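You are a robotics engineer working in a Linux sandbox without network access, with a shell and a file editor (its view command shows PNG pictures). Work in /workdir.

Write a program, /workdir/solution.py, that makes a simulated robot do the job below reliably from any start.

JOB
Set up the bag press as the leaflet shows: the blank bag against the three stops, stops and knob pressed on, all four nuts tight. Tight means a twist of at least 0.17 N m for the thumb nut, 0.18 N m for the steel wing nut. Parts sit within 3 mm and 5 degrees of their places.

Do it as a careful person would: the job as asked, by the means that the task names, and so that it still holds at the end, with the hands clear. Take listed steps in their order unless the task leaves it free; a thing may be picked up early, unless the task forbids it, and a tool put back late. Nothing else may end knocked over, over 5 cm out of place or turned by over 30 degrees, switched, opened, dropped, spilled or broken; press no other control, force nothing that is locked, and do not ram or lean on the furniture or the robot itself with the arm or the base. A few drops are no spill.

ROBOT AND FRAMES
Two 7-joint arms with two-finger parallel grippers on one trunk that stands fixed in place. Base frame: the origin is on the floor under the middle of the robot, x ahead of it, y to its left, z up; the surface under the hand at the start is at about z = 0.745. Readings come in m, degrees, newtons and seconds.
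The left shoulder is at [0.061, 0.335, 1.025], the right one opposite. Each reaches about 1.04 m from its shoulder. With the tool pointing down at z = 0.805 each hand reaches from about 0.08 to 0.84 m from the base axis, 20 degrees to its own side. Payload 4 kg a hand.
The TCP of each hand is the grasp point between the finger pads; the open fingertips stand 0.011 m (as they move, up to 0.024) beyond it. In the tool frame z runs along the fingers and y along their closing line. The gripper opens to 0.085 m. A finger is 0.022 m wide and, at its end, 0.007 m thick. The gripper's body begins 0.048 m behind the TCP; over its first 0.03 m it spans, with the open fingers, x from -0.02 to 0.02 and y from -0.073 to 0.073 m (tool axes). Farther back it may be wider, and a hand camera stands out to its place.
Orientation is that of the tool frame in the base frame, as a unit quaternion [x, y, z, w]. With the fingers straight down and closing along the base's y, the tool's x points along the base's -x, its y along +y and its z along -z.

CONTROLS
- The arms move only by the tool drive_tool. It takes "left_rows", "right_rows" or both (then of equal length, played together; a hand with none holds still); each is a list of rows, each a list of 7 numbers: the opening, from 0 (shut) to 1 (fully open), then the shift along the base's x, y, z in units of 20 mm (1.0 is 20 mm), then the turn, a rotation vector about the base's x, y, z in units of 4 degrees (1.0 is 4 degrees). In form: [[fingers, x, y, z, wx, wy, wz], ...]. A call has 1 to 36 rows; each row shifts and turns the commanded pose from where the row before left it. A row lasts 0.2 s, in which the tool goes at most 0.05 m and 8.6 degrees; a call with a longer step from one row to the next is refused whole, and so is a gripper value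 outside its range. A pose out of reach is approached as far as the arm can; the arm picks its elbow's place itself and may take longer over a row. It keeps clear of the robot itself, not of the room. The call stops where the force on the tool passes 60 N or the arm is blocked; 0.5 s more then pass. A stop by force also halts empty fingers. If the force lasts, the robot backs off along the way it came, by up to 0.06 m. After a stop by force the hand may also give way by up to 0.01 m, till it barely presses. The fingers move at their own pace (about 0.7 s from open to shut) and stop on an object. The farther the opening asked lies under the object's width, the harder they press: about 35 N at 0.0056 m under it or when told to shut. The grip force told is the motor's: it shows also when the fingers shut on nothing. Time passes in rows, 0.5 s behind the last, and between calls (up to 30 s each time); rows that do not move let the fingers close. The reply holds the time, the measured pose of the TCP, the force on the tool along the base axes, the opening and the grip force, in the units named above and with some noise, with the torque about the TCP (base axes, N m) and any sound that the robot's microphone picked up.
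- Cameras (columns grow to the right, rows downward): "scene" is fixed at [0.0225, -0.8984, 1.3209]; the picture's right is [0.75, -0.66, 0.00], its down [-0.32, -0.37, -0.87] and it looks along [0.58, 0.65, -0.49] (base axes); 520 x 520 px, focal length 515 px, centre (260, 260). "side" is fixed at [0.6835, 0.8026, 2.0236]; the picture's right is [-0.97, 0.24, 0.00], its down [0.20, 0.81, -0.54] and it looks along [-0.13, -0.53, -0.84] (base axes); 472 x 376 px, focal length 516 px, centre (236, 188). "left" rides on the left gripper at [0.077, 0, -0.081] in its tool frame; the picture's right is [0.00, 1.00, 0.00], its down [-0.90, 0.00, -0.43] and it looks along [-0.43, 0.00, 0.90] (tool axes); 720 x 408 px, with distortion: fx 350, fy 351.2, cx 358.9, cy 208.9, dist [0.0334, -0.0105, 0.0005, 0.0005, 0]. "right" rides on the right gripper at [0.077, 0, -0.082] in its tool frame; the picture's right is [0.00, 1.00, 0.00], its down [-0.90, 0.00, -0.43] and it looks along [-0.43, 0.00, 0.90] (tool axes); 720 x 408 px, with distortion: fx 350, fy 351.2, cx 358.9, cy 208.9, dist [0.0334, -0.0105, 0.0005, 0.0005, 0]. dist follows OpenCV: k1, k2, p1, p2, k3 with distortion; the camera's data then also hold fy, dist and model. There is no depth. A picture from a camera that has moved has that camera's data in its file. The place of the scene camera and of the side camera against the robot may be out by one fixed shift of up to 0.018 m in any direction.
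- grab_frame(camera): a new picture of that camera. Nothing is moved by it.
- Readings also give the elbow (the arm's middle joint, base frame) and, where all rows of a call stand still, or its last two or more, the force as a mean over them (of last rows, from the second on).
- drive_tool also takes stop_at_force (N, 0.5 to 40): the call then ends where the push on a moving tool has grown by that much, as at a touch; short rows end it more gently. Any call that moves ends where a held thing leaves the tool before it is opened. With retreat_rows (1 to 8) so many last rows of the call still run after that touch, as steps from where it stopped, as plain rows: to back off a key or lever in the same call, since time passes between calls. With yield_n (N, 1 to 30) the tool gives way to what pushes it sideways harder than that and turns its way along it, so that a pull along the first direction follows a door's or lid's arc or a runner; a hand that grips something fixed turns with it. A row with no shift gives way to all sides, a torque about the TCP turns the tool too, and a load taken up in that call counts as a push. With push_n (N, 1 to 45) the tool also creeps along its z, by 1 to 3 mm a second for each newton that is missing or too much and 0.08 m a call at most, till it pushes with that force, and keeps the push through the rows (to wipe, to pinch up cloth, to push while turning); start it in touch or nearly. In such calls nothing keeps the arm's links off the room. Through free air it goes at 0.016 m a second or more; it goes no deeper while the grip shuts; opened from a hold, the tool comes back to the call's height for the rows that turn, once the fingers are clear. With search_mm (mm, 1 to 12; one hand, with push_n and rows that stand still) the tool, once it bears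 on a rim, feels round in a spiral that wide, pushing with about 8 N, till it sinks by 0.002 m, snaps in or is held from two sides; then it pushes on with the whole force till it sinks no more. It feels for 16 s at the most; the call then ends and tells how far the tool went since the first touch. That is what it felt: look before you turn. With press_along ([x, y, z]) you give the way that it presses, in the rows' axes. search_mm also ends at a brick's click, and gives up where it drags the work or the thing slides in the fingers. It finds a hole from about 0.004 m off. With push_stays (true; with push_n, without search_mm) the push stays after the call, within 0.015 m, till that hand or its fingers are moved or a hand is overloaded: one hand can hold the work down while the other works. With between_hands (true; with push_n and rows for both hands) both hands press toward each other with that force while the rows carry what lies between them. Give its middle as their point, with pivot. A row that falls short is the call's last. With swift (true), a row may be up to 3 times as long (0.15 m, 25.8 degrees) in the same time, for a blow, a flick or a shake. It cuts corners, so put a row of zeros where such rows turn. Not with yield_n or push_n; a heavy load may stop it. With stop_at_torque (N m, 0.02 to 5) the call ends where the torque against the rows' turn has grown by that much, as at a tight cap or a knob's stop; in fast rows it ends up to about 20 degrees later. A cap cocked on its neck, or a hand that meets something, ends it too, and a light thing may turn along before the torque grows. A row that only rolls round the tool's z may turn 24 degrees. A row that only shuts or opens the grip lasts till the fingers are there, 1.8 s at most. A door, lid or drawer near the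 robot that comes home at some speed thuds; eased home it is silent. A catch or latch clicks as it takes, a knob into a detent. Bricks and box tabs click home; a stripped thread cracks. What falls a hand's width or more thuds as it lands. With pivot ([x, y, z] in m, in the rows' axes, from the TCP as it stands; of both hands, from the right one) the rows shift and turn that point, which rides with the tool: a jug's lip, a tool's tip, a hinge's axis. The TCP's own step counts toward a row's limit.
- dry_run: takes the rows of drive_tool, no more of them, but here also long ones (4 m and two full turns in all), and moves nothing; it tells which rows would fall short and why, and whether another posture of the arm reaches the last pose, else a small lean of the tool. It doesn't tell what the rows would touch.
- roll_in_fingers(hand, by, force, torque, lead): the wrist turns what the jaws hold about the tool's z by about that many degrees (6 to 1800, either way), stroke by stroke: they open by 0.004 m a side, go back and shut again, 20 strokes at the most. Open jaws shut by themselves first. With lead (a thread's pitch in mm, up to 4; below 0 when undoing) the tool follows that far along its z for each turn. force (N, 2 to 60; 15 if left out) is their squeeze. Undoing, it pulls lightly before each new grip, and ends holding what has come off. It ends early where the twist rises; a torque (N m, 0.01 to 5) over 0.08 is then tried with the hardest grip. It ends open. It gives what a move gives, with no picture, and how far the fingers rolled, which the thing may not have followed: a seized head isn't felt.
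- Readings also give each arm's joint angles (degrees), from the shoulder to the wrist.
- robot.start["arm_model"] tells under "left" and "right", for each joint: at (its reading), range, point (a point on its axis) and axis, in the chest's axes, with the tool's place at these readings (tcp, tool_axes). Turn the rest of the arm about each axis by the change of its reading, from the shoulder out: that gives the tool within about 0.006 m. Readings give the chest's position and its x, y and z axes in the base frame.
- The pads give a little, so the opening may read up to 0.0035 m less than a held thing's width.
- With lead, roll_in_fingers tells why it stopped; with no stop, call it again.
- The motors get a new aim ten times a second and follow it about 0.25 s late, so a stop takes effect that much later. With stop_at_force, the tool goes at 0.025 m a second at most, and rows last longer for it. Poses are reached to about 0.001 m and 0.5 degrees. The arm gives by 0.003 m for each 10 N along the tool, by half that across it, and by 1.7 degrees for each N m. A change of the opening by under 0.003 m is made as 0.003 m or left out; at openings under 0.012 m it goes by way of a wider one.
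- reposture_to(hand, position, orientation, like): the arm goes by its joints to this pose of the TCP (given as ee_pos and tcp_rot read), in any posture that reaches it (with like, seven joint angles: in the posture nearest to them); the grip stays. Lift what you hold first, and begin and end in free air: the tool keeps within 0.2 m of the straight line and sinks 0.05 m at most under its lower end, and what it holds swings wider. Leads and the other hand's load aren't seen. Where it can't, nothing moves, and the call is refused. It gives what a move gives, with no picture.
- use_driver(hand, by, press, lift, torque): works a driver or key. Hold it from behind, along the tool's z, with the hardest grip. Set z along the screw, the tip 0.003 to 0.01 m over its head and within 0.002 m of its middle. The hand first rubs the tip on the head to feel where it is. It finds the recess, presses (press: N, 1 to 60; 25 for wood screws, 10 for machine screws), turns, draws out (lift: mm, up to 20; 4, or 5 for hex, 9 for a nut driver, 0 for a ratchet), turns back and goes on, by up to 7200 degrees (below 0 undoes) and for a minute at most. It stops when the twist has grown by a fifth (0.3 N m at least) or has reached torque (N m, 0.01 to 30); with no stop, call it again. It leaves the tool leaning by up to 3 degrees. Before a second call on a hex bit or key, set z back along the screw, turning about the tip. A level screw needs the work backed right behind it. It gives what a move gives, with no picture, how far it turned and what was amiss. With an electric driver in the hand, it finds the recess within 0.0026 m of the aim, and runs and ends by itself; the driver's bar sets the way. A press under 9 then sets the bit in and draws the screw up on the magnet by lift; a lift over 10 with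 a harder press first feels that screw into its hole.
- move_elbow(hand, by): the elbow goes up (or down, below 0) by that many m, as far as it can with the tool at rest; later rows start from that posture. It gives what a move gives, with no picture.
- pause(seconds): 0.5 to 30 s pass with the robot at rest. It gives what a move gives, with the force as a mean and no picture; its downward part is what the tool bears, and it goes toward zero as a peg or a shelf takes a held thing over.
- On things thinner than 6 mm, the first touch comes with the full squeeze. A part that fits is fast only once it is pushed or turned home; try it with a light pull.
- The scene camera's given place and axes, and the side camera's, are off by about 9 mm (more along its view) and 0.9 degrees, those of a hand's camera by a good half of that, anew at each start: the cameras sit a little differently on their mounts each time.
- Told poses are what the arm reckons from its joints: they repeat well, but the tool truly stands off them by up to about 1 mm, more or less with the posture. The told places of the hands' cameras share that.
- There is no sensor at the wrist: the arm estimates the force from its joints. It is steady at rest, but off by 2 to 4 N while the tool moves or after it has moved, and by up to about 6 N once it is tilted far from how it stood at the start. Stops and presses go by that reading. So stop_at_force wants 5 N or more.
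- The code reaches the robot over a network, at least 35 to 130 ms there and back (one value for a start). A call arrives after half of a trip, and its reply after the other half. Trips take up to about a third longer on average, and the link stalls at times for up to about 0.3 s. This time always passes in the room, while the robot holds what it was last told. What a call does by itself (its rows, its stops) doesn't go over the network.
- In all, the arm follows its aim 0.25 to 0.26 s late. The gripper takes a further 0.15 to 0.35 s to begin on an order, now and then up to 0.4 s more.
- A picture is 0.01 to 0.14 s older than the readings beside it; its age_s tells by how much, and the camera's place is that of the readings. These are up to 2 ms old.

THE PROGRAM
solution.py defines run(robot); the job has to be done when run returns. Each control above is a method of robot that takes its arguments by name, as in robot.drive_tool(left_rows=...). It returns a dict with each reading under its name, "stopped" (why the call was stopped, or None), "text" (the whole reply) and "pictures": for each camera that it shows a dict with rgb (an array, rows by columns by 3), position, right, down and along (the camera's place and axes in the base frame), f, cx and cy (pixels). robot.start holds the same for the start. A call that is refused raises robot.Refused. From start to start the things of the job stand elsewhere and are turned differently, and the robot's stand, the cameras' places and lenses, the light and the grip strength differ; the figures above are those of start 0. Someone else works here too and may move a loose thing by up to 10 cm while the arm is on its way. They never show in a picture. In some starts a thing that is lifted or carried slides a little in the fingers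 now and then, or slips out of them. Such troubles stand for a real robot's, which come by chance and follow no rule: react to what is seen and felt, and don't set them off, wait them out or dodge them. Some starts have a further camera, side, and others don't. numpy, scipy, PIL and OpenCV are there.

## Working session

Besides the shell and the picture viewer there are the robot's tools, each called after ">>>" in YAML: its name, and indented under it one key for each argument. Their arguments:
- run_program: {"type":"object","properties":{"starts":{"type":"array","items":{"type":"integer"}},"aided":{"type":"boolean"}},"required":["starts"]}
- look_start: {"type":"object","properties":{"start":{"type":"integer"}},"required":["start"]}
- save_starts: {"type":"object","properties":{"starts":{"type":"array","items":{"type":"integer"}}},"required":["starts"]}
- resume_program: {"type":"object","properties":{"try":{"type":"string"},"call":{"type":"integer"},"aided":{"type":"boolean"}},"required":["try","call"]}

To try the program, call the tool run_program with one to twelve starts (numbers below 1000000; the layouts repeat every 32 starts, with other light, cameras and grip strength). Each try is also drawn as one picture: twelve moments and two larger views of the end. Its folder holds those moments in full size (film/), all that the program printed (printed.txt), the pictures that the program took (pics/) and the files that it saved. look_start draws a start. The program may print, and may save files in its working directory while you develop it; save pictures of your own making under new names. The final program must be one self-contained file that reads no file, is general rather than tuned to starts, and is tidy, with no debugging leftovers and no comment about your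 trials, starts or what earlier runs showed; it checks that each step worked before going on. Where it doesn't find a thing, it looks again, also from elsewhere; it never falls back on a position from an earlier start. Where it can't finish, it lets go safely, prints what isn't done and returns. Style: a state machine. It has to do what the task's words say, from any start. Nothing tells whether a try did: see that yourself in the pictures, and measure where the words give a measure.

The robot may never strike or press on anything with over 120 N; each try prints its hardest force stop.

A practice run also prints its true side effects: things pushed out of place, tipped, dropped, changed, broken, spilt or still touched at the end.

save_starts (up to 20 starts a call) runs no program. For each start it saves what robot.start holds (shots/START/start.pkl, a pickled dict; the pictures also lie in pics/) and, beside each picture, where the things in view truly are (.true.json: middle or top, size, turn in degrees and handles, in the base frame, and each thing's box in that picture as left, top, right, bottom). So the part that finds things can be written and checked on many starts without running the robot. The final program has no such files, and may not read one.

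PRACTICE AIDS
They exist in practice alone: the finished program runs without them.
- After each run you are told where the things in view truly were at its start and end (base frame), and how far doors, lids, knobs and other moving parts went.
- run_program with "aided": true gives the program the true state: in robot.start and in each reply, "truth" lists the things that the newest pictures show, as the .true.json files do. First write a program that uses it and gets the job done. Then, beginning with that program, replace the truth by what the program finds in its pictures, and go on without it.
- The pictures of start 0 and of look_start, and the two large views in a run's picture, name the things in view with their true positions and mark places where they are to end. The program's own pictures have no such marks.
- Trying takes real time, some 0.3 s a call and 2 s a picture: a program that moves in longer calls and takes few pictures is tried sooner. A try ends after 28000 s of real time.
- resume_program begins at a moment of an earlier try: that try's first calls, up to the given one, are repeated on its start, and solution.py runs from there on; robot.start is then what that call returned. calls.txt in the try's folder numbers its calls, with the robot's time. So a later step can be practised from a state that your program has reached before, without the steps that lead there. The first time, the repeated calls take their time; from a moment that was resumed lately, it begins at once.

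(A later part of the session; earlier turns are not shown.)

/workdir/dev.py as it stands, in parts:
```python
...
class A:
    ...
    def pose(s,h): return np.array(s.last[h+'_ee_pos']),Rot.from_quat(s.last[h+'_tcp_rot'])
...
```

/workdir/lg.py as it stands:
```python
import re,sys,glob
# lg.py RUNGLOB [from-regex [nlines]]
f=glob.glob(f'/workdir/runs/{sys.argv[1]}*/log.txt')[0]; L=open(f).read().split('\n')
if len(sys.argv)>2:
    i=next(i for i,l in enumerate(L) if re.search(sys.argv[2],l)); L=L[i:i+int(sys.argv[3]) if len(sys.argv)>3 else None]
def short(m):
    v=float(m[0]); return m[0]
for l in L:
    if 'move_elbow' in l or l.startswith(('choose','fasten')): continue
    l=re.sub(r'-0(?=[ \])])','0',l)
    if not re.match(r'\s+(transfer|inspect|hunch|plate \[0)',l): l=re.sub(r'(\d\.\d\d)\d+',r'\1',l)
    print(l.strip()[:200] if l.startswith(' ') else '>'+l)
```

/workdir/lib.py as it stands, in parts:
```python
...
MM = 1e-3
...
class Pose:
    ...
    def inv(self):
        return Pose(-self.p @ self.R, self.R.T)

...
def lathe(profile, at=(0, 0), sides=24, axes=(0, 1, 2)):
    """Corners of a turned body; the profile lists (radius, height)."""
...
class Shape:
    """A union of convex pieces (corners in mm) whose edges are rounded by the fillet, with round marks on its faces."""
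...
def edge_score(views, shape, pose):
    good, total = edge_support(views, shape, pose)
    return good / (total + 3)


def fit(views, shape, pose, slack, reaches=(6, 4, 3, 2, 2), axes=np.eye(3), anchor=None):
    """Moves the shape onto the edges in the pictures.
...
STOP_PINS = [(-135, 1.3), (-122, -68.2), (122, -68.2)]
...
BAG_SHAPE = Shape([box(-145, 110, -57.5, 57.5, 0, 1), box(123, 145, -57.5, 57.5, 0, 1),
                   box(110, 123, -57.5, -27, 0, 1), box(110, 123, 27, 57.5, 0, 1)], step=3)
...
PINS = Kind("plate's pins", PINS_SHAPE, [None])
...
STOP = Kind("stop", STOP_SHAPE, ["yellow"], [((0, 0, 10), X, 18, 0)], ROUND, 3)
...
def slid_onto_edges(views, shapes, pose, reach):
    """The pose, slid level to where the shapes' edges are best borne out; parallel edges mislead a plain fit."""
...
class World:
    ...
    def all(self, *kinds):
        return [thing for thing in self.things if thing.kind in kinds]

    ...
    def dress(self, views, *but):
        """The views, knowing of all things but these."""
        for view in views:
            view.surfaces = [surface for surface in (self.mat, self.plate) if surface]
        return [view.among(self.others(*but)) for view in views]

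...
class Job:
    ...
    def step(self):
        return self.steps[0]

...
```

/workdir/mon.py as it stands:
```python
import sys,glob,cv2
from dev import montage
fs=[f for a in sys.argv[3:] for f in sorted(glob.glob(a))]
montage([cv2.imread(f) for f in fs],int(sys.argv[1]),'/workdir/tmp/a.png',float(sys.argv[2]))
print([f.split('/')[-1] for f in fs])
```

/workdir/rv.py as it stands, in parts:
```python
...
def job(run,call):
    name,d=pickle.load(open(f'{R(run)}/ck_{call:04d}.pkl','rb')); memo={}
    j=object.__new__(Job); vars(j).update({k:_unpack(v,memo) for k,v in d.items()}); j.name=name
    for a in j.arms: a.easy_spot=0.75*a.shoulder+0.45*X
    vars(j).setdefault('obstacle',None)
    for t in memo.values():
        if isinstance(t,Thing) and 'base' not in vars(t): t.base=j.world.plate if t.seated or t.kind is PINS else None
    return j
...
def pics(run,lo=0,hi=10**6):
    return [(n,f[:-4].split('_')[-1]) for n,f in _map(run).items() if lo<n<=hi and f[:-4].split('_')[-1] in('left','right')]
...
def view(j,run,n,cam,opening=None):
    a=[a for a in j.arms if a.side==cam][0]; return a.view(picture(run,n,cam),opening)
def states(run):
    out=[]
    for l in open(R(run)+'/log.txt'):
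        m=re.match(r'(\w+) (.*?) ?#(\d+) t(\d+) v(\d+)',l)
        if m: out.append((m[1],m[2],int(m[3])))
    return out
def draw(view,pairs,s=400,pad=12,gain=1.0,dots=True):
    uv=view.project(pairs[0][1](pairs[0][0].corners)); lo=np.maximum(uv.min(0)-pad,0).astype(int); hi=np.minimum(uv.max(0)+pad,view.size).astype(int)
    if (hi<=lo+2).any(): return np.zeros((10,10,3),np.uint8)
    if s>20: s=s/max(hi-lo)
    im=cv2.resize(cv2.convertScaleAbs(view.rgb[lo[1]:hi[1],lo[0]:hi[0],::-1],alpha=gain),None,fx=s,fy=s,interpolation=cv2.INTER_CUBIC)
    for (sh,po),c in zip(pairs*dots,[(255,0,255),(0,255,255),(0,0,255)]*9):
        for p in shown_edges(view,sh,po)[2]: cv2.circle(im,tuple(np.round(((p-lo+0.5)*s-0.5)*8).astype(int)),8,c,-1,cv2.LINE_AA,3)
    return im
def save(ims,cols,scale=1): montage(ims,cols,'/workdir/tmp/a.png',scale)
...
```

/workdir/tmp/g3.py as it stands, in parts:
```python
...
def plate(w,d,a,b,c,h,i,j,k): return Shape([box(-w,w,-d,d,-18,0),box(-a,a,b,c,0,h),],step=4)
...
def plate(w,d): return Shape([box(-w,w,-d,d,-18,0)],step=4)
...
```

>>> run_program:
  starts: [132,142,161,180]

```text
start 132: the program ran to its end; ended at 517 s after 328 calls; force stops 0; side effects: none; picture: runs/031_start132/film.png
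truly, at the start (base frame, m): screen rest middle [0.662, -0.426, 0.765], turned 3.0 degrees; screen rest middle [0.26, -0.208, 0.765], turned 101.0 degrees; hinge block middle [0.578, -0.267, 0.764], turned -112.0 degrees; hinge block middle [0.51, -0.357, 0.764], turned -90.0 degrees; hinge bar middle [0.704, 0.254, 0.776], turned 78.0 degrees; hinge keeper middle [0.573, -0.532, 0.758], turned 25.0 degrees; hinge keeper middle [0.5, -0.441, 0.758], turned -48.0 degrees; flat paper bag middle [0.604, 0.24, 0.815], turned -90.0 degrees; small printing screen middle [0.363, 0.268, 0.768], turned -99.0 degrees; clamp jaw middle [0.429, -0.432, 0.759], turned -90.0 degrees; clamp jaw middle [0.429, -0.494, 0.759], turned -90.0 degrees; small squeegee middle [0.597, -0.39, 0.789], turned -90.0 degrees; register stop middle [0.308, -0.278, 0.763], turned 39.0 degrees; register stop middle [0.31, -0.357, 0.763], turned -90.0 degrees; register stop middle [0.241, -0.404, 0.754], turned 87.0 degrees; thumb nut middle [0.352, -0.309, 0.762], turned -34.0 degrees
truly, at the end (base frame, m): screen rest middle [0.662, -0.426, 0.765], turned 3.0 degrees; screen rest middle [0.26, -0.208, 0.765], turned 101.0 degrees; hinge block middle [0.578, -0.267, 0.764], turned -112.0 degrees; hinge block middle [0.51, -0.357, 0.764], turned -90.0 degrees; hinge bar middle [0.704, 0.254, 0.776], turned 78.0 degrees; hinge keeper middle [0.573, -0.532, 0.758], turned 25.0 degrees; hinge keeper middle [0.5, -0.441, 0.758], turned -48.0 degrees; flat paper bag middle [0.445, -0.1, 0.773], turned -90.0 degrees; small printing screen middle [0.363, 0.268, 0.768], turned -99.0 degrees; clamp jaw middle [0.429, -0.432, 0.759], turned -90.0 degrees; clamp jaw middle [0.429, -0.494, 0.759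], turned -90.0 degrees; small squeegee middle [0.597, -0.39, 0.789], turned -90.0 degrees; register stop middle [0.447, 0.055, 0.781], turned -161.0 degrees; register stop middle [0.378, 0.042, 0.781], turned -58.0 degrees; register stop middle [0.378, -0.202, 0.781], turned 135.0 degrees; thumb nut middle [0.352, -0.309, 0.762], turned -34.0 degrees
bag: it does not come to lie against the stops
bag: it does not come to lie against the stops
The bag press is set up.
left 0 t 517 real 542 calls 328

start 142: the program ran to its end; ended at 543 s after 345 calls; force stops 0; side effects: none; picture: runs/031_start142/film.png
truly, at the start (base frame, m): screen rest middle [0.694, -0.135, 0.765], turned -109.0 degrees; screen rest middle [0.8, -0.347, 0.765], turned -81.0 degrees; hinge block middle [0.756, -0.133, 0.764], turned -12.0 degrees; hinge block middle [0.757, -0.409, 0.762], turned -57.0 degrees; hinge bar middle [0.738, 0.382, 0.776], turned -90.0 degrees; hinge keeper middle [0.603, -0.202, 0.758], turned 16.0 degrees; hinge keeper middle [0.887, -0.268, 0.758], turned 26.0 degrees; flat paper bag middle [0.804, 0.39, 0.815], turned -90.0 degrees; small printing screen middle [0.571, 0.399, 0.768], turned 1.0 degrees; clamp jaw middle [0.629, -0.282, 0.759], turned -90.0 degrees; clamp jaw middle [0.629, -0.344, 0.759], turned -90.0 degrees; small squeegee middle [0.797, -0.24, 0.789], turned -90.0 degrees; register stop middle [0.51, -0.145, 0.763], turned -90.0 degrees; register stop middle [0.473, -0.179, 0.763], turned 8.0 degrees; register stop middle [0.519, -0.285, 0.763], turned -128.0 degrees; thumb nut middle [0.599, -0.12, 0.762], turned 30.0 degrees
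truly, at the end (base frame, m): screen rest middle [0.694, -0.135, 0.765], turned -109.0 degrees; screen rest middle [0.8, -0.347, 0.765], turned -81.0 degrees; hinge block middle [0.756, -0.133, 0.764], turned -12.0 degrees; hinge block middle [0.757, -0.409, 0.762], turned -57.0 degrees; hinge bar middle [0.738, 0.382, 0.776], turned -90.0 degrees; hinge keeper middle [0.603, -0.202, 0.758], turned 16.0 degrees; hinge keeper middle [0.887, -0.268, 0.758], turned 26.0 degrees; flat paper bag middle [0.645, 0.042, 0.773], turned -90.0 degrees; small printing screen middle [0.571, 0.399, 0.768], turned 1.0 degrees; clamp jaw middle [0.629, -0.282, 0.759], turned -90.0 degrees; clamp jaw middle [0.629, -0.344, 0.759], turned -90.0 degrees; small squeegee middle [0.797, -0.24, 0.789], turned -90.0 degrees; register stop middle [0.647, 0.206, 0.781], turned 35.0 degrees; register stop middle [0.578, 0.193, 0.781], turned 64.0 degrees; register stop middle [0.578, -0.051, 0.781], turned 147.0 degrees; thumb nut middle [0.599, -0.12, 0.762], turned 30.0 degrees
bag: it does not come to lie against the stops
bag: it does not come to lie against the stops
bag: it does not come to lie against the stops
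left 1 t 543 real 580 calls 345

start 161: the program ran to its end; ended at 318 s after 157 calls; force stops 0; side effects: none; picture: runs/031_start161/film.png
truly, at the start (base frame, m): screen rest middle [0.581, -0.224, 0.765], turned 52.0 degrees; screen rest middle [0.517, -0.297, 0.765], turned -156.0 degrees; hinge block middle [0.593, -0.342, 0.764], turned 168.0 degrees; hinge block middle [0.689, -0.479, 0.764], turned -59.0 degrees; hinge bar middle [0.638, 0.282, 0.776], turned -90.0 degrees; hinge keeper middle [0.363, -0.392, 0.758], turned 164.0 degrees; hinge keeper middle [0.604, -0.463, 0.758], turned -15.0 degrees; flat paper bag middle [0.704, 0.29, 0.815], turned -90.0 degrees; small printing screen middle [0.497, 0.367, 0.768], turned -80.0 degrees; clamp jaw middle [0.529, -0.382, 0.759], turned -90.0 degrees; clamp jaw middle [0.529, -0.444, 0.759], turned -90.0 degrees; small squeegee middle [0.697, -0.34, 0.789], turned -90.0 degrees; register stop middle [0.41, -0.28, 0.763], turned -33.0 degrees; register stop middle [0.4, -0.322, 0.763], turned 0.0 degrees; register stop middle [0.433, -0.339, 0.763], turned 166.0 degrees; thumb nut middle [0.511, -0.221, 0.762], turned -115.0 degrees
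truly, at the end (base frame, m): screen rest middle [0.581, -0.224, 0.765], turned 52.0 degrees; screen rest middle [0.517, -0.297, 0.765], turned -156.0 degrees; hinge block middle [0.593, -0.342, 0.764], turned 168.0 degrees; hinge block middle [0.689, -0.479, 0.764], turned -59.0 degrees; hinge bar middle [0.638, 0.282, 0.776], turned -90.0 degrees; hinge keeper middle [0.363, -0.392, 0.758], turned 164.0 degrees; hinge keeper middle [0.604, -0.463, 0.758], turned -15.0 degrees; flat paper bag middle [0.545, -0.049, 0.773], turned -90.0 degrees; small printing screen middle [0.497, 0.367, 0.768], turned -80.0 degrees; clamp jaw middle [0.529, -0.382, 0.759], turned -90.0 degrees; clamp jaw middle [0.529, -0.444, 0.759], turned -90.0 degrees; small squeegee middle [0.697, -0.34, 0.789], turned -90.0 degrees; register stop middle [0.547, 0.105, 0.781], turned 23.0 degrees; register stop middle [0.478, 0.092, 0.781], turned 68.0 degrees; register stop middle [0.478, -0.152, 0.781], turned -113.0 degrees; thumb nut middle [0.511, -0.221, 0.762], turned -115.0 degrees
The bag press is set up.
left 0 t 318 real 360 calls 157

start 180: the program ran to its end; ended at 359 s after 223 calls; force stops 0; side effects: none; picture: runs/031_start180/film.png
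truly, at the start (base frame, m): screen rest middle [0.332, -0.391, 0.765], turned -38.0 degrees; screen rest middle [0.322, -0.166, 0.765], turned 116.0 degrees; hinge block middle [0.577, -0.203, 0.764], turned 116.0 degrees; hinge block middle [0.466, -0.109, 0.764], turned 84.0 degrees; hinge bar middle [0.588, 0.382, 0.776], turned -90.0 degrees; hinge keeper middle [0.65, -0.361, 0.758], turned -54.0 degrees; hinge keeper middle [0.564, -0.135, 0.758], turned -111.0 degrees; flat paper bag middle [0.654, 0.39, 0.815], turned -90.0 degrees; small printing screen middle [0.404, 0.448, 0.768], turned -97.0 degrees; clamp jaw middle [0.479, -0.282, 0.759], turned -90.0 degrees; clamp jaw middle [0.479, -0.344, 0.759], turned -90.0 degrees; small squeegee middle [0.742, -0.243, 0.787], turned 26.0 degrees; register stop middle [0.364, -0.119, 0.763], turned 134.0 degrees; register stop middle [0.372, -0.231, 0.763], turned 61.0 degrees; register stop middle [0.323, -0.269, 0.763], turned -140.0 degrees; thumb nut middle [0.406, -0.121, 0.762], turned -12.0 degrees
truly, at the end (base frame, m): screen rest middle [0.332, -0.391, 0.765], turned -38.0 degrees; screen rest middle [0.322, -0.166, 0.765], turned 116.0 degrees; hinge block middle [0.577, -0.203, 0.764], turned 116.0 degrees; hinge block middle [0.566, -0.312, 0.764], turned 30.0 degrees; hinge bar middle [0.588, 0.382, 0.776], turned -90.0 degrees; hinge keeper middle [0.65, -0.361, 0.758], turned -54.0 degrees; hinge keeper middle [0.564, -0.135, 0.758], turned -111.0 degrees; flat paper bag middle [0.496, 0.05, 0.773], turned -90.0 degrees; small printing screen middle [0.404, 0.448, 0.768], turned -97.0 degrees; clamp jaw middle [0.479, -0.282, 0.759], turned -90.0 degrees; clamp jaw middle [0.479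, -0.344, 0.759], turned -90.0 degrees; small squeegee middle [0.742, -0.243, 0.787], turned 26.0 degrees; register stop middle [0.497, 0.205, 0.781], turned -162.0 degrees; register stop middle [0.428, 0.192, 0.781], turned 127.0 degrees; register stop middle [0.428, -0.052, 0.781], turned -115.0 degrees; thumb nut middle [0.406, -0.121, 0.762], turned -12.0 degrees
bag: it does not come to lie against the stops
The bag press is set up.
left 0 t 359 real 403 calls 223
```

```bash
cd /workdir; for s in 132 142 161 180; do echo == $s; python3 lg.py 031_start$s 'inspect bag' 34 | grep -v 'touch\|dragged\|^base'; done; ls runs/031_start161/*.jpg | tail -14
```

```text
== 132
>inspect bag #174 t326 v25 left
inspect bag ([1.511 -0.628 -2.9] [0.605 0.237 0.811] -89.5 92.8 0.926)
>plan bag #178 t333 v26 left
transfer left final 0.029 w 4.0 pick [0.601 0.235 0.874] -89.5 [2.2 -2.8 0] put [0.392 -0.103 0.894] -89.9 [0 0 0]
>grasp bag #178 t333 v26 left
pregrasp [-0.00 0.00 0] [0 0 0.29] (73.3 126.0) 0.56
gripped 0.00 0.00 [0.17 0.49 -0.17]
>carry bag #184 t342 v27 left
>lay_bag bag #185 t347 v27 left
>align_bag bag #195 t359 v33 left
bag [1.86 0.04 0.01] 0.02 1.23
MISS [-0.27 -0.24 3.9] [0.11 -0.22 -0.11] [-0.6 2.1 7.5]
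MISS [2.2 -3.6 3.8] [-0.68 -0.34 0] [1.1 -3.1 7.9]
bag [1.71 -0.05 -0.01] -0.02 1.21
MISS [-0.08 0.27 3.6] [-0.34 0 -0.11] [-1.2 2.8 5.7]
MISS [1.66 -2.5 4.0] [-0.68 -0.22 0] [2.1 -1.3 5.1]
bag [1.76 -0.12 -0.01] -0.03 1.22
MISS [0.20 -0.73 3.8] [0.11 0.22 0.11] [-0.2 3.7 4.5]
MISS [1.78 -2.8 3.8] [-0.45 -0.22 0.11] [2.3 -0.9 5.5]
bag [1.63 -0.21 0.00] -0.04 1.22
MISS [0.68 -0.74 3.9] [0 -0.11 0] [0.3 2.5 8.3]
MISS [2.6 -3.5 3.9] [-0.45 -0.34 0] [2.4 -0.1 4.6]
== 142
>inspect bag #115 t241 v16 right
inspect bag ([-3.6 8.8 0.327] [0.799 0.397 0.815] -90.2 90.6 0.962)
>plan bag #120 t252 v17 left
transfer left final 2.3 w 4.0 pick [0.796 0.396 0.878] -90.3 [0.15 -8.6 0] put [0.592 0.045 0.894] -89.9 [0 0 0]
>grasp bag #120 t252 v17 left
pregrasp [1.64 -0.15 0] [0 0 -0.75] (51.8 155.2) 0.32
gripped 0.00 0.00 [-0.48 0.25 0.48]
>carry bag #126 t264 v18 left
>lay_bag bag #127 t269 v18 left
>align_bag bag #137 t280 v24 left
bag [11.9 -0.46 0.01] 0.18 1.17
MISS [-0.16 -0.44 4.0] [-0.11 0 -0.22] [-1.8 1.7 5.2]
MISS [0.97 -2.6 4.0] [-0.34 -0.22 -0.22] [0.1 -2.2 5.8]
bag [12.2 -0.86 -0.00] 0.05 1.01
MISS [0.14 -0.50 3.8] [-0.11 0.22 -0.11] [-0.7 1.7 5.4]
MISS [1.18 -3.6 3.9] [-0.45 0.11 -0.22] [0.3 -1.6 4.9]
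bag [12.2 -0.41 -0.00] 0.20 1.14
MISS [-0.54 -0.00 4.0] [0.11 0 0.11] [-1.2 2.6 5.4]
MISS [0.14 -4.2 4.1] [-0.34 -0.34 0] [0.7 -2.7 5.4]
bag [12.3 -0.36 -0.00] 0.21 1.15
MISS [0.26 -0.57 3.7] [0 0.11 0] [-1.5 2.1 5.6]
MISS [0.49 -4.3 4.1] [-0.34 -0.11 -0.22] [0.5 -1.7 4.0]
== 161
>inspect bag #128 t270 v16 right
inspect bag ([1.087 7.8 -2.4] [0.705 0.288 0.815] -90.4 93.1 0.908)
>plan bag #133 t281 v17 left
transfer left final 0.026 w 4.0 pick [0.701 0.287 0.878] -90.5 [0.536 -3.1 0] put [0.493 -0.052 0.894] -90.0 [0 0 0]
>grasp bag #133 t281 v17 left
pregrasp [0.17 -0.00 0] [0 0 -0.14] (55.0 114.0) 0.47
gripped 0.00 0.00 [-0.13 -0.69 -0.28]
>carry bag #139 t292 v18 left
>lay_bag bag #140 t296 v18 left
>align_bag bag #150 t308 v24 left
bag [0.93 0.16 0.02] 0.05 1.06
>finish  #156 t313 v28 left
>
== 180
>inspect bag #118 t224 v16 right
inspect hinge block ([0.344 0.35 0.762] [0.465 -0.108 0.754] 84.3 0 1.329)
>plan bag #122 t229 v17 right
transfer right STAGE 0.872 w 24.0 pick [0.459 -0.107 0.782] -5.7 [0 0 0] put [0.562 -0.306 0.782] -60.0 [0 0 0]
>grasp bag #122 t229 v17 right
pregrasp [-0.19 0.18 -0.00] [0 0 -0.16] (199.3 239.3) 0.82
gripped 0.02 0.02 [0.44 -0.13 0.06]
>carry bag #128 t239 v18 right
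held ([-1.08 0.01 0.00] [0 0.02 0]) ([-1.64 0.04 0.81] [0.00 -0.40 0.00]) (0.79 0.83)
>set_down bag #130 t242 v19 right
set down [0.69 0.38 0.19] None
>inspect bag #134 t246 v19 right
inspect bag ([-0.461 1.369 0.687] [0.655 0.389 0.816] -90.0 93.6 0.964)
>plan bag #139 t256 v20 left
transfer left final 0.054 w 4.0 pick [0.651 0.388 0.879] -90.0 [0.299 -3.6 0] put [0.443 0.049 0.894] -90.0 [0 0 0]
>grasp bag #139 t256 v20 left
pregrasp [0.27 0 0] [0 0 0.14] (72.1 120.0) 0.58
gripped 0.00 0.00 [-0.39 0.03 0.22]
>carry bag #145 t265 v21 left
>lay_bag bag #146 t270 v21 left
>align_bag bag #156 t281 v27 left
bag [1.18 1.12 -0.02] 0.10 1.20
MISS [0.24 0.14 3.6] [-0.22 -0.11 0] [-0.6 1.1 4.4]
MISS [1.98 -2.2 3.5] [-0.45 -0.34 0] [2.2 -2.6 2.8]
bag [1.13 1.14 -0.02] 0.05 1.20
MISS [0.14 -0.49 3.6] [-0.11 0 0.34] [-1.9 0.7 6.1]
MISS [2.8 -2.2 3.6] [-0.34 -0.34 0.34] [2.5 -2.2 5.7]
runs/031_start161/v014_base.jpg
runs/031_start161/v015_check.jpg
runs/031_start161/v016_inspect.jpg
runs/031_start161/v017_pregrasp.jpg
runs/031_start161/v018_bag0_scene.jpg
runs/031_start161/v019_bag0_left.jpg
runs/031_start161/v020_bag1_scene.jpg
runs/031_start161/v021_bag1_left.jpg
runs/031_start161/v022_bag2_scene.jpg
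runs/031_start161/v023_bag2_left.jpg
runs/031_start161/v024_base.jpg
runs/031_start161/v025_bag.jpg
runs/031_start161/v026_bagdone_scene.jpg
runs/031_start161/v027_bagdone_left.jpg
```

```bash
cd /workdir; ./py mon.py 3 0.8 'runs/031_start142/v01[89]*' 'runs/031_start142/v02[0-5]*' 'runs/031_start161/v027*' 
```

```text
['v018_bag0_scene.jpg', 'v019_bag0_left.jpg', 'v020_bag1_scene.jpg', 'v021_bag1_left.jpg', 'v022_bag2_scene.jpg', 'v023_bag2_left.jpg', 'v024_base.jpg', 'v025_bag.jpg', 'v027_bagdone_left.jpg']
```

View /workdir/tmp/a.png

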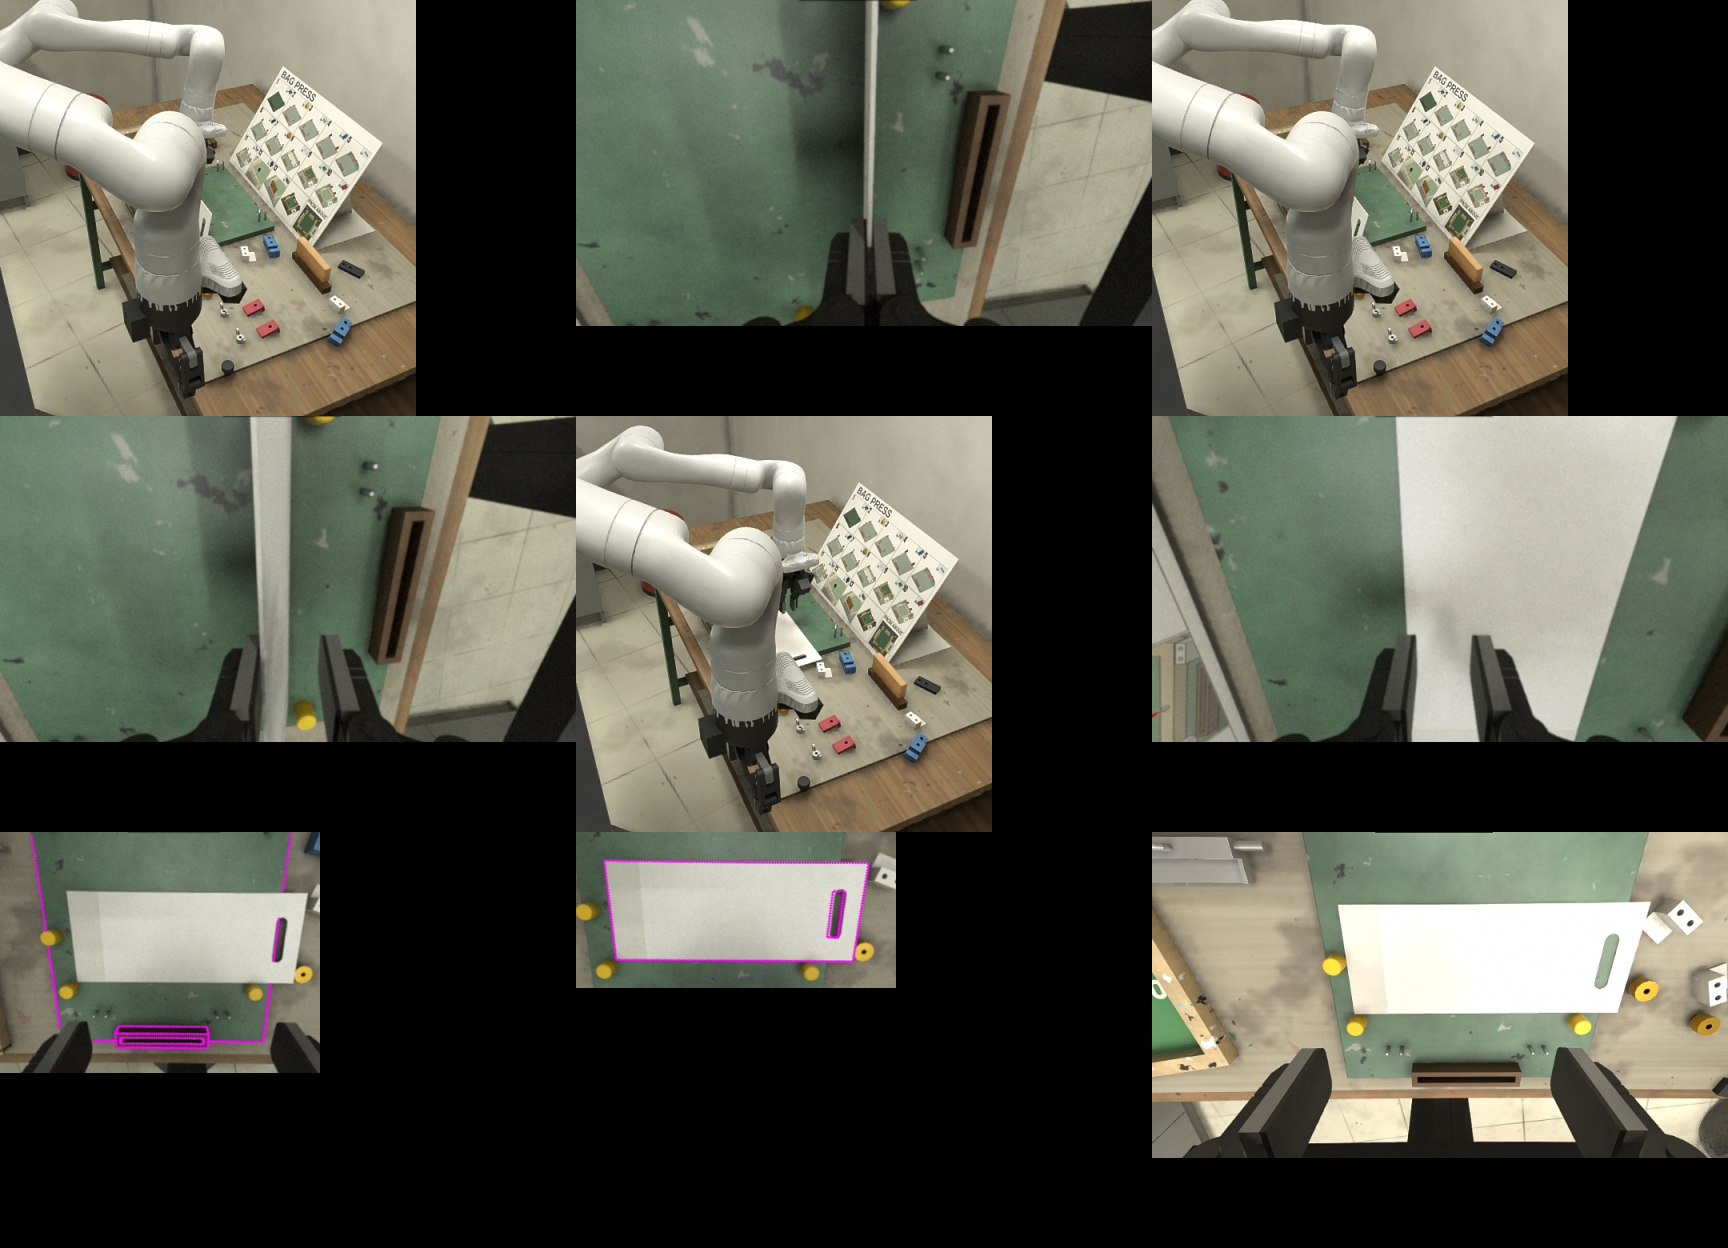

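```bash
cd /workdir; cat > tmp/b1.py <<'E'
from rv import *
STOPS=Shape([lathe([(9,0),(9,18)],xy) for xy in STOP_PINS],fillet=1.45)
ims=[]
for s in (132,142,161,180):
    run=f'031_start{s}'; S=states(run)
    n=[x[2] for x in S if x[0]=='align_bag'][0]
    j=job(run,n); P=pics(run,n)
    for k in range(0,min(len(P),6),2):
        V=[view(j,run,*p,0.085) for p in P[k:k+2]]
        if len(V)<2: break
        w=j.world; bag=j.thing
        W=w.dress(V,bag,*w.all(STOP,PINS))
        base=fit(W,STOPS,w.plate.pose,(3,3,0.3,.01,.01,1),(5,3,2,2))
        W=w.dress(V,bag)
        goal=base@j.step.spot
        p=slid_onto_edges(W,[BAG_SHAPE],goal,.015)
        p=fit(W,BAG_SHAPE,p,(3,3,.05,.02,.02,3),(6,4,3,2,2))
        off=goal.inv@p
        print(s,(base.p-w.plate.pose.p)/MM,round(edge_score(w.dress(V,bag,*w.all(STOP,PINS)),STOPS,base),2),off.p/MM,round(off.yaw,2),round(edge_score(W,BAG_SHAPE,p),2))
    ims.append(draw(V[0] if len(V)>1 else view(j,run,*P[0],.085),[(BAG_SHAPE,p),(STOPS,base)],3,pad=40))
save(ims[:2],1)
E
./py tmp/b1.py; python3 lg.py 031_start142 'inspect bag' 3; ./py mon.py 3 1 'runs/031_start142/v01[67]*' >/dev/null; cp tmp/a.png tmp/b.png; ./py tmp/b1.py >/dev/null
```

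```text
132 [-0.43 -1.71 -0.5 ] 0.82 [1.84 0.77 0.04] 0.1 0.81
132 [-0.33 -1.68 -0.56] 0.82 [1.93 0.67 0.  ] 0.07 0.81
132 [-0.23 -1.81 -0.51] 0.82 [1.76 0.69 0.02] 0.07 0.82
142 [-1.06  1.04 -0.68] 0.77 [11.78  0.47  0.04] 0.21 0.73
142 [-1.4   1.2  -0.38] 0.63 [12.16  0.12 -0.01] 0.18 0.61
142 [-1.01  1.09 -0.51] 0.7 [11.82  0.53  0.02] 0.24 0.73
161 [ 0.78 -0.2  -0.38] 0.84 [0.66 0.49 0.04] 0.03 0.79
180 [ 0.37 -2.44 -0.74] 0.78 [0.93 1.97 0.  ] 0.18 0.82
180 [ 0.22 -2.32 -0.63] 0.75 [1.17 1.93 0.  ] 0.17 0.82
180 [ 0.2  -2.18 -0.85] 0.78 [0.81 1.86 0.01] 0.19 0.83
>inspect bag #115 t241 v16 right
inspect bag ([-3.6 8.8 0.327] [0.799 0.397 0.815] -90.2 90.6 0.962)
>plan bag #120 t252 v17 left
```

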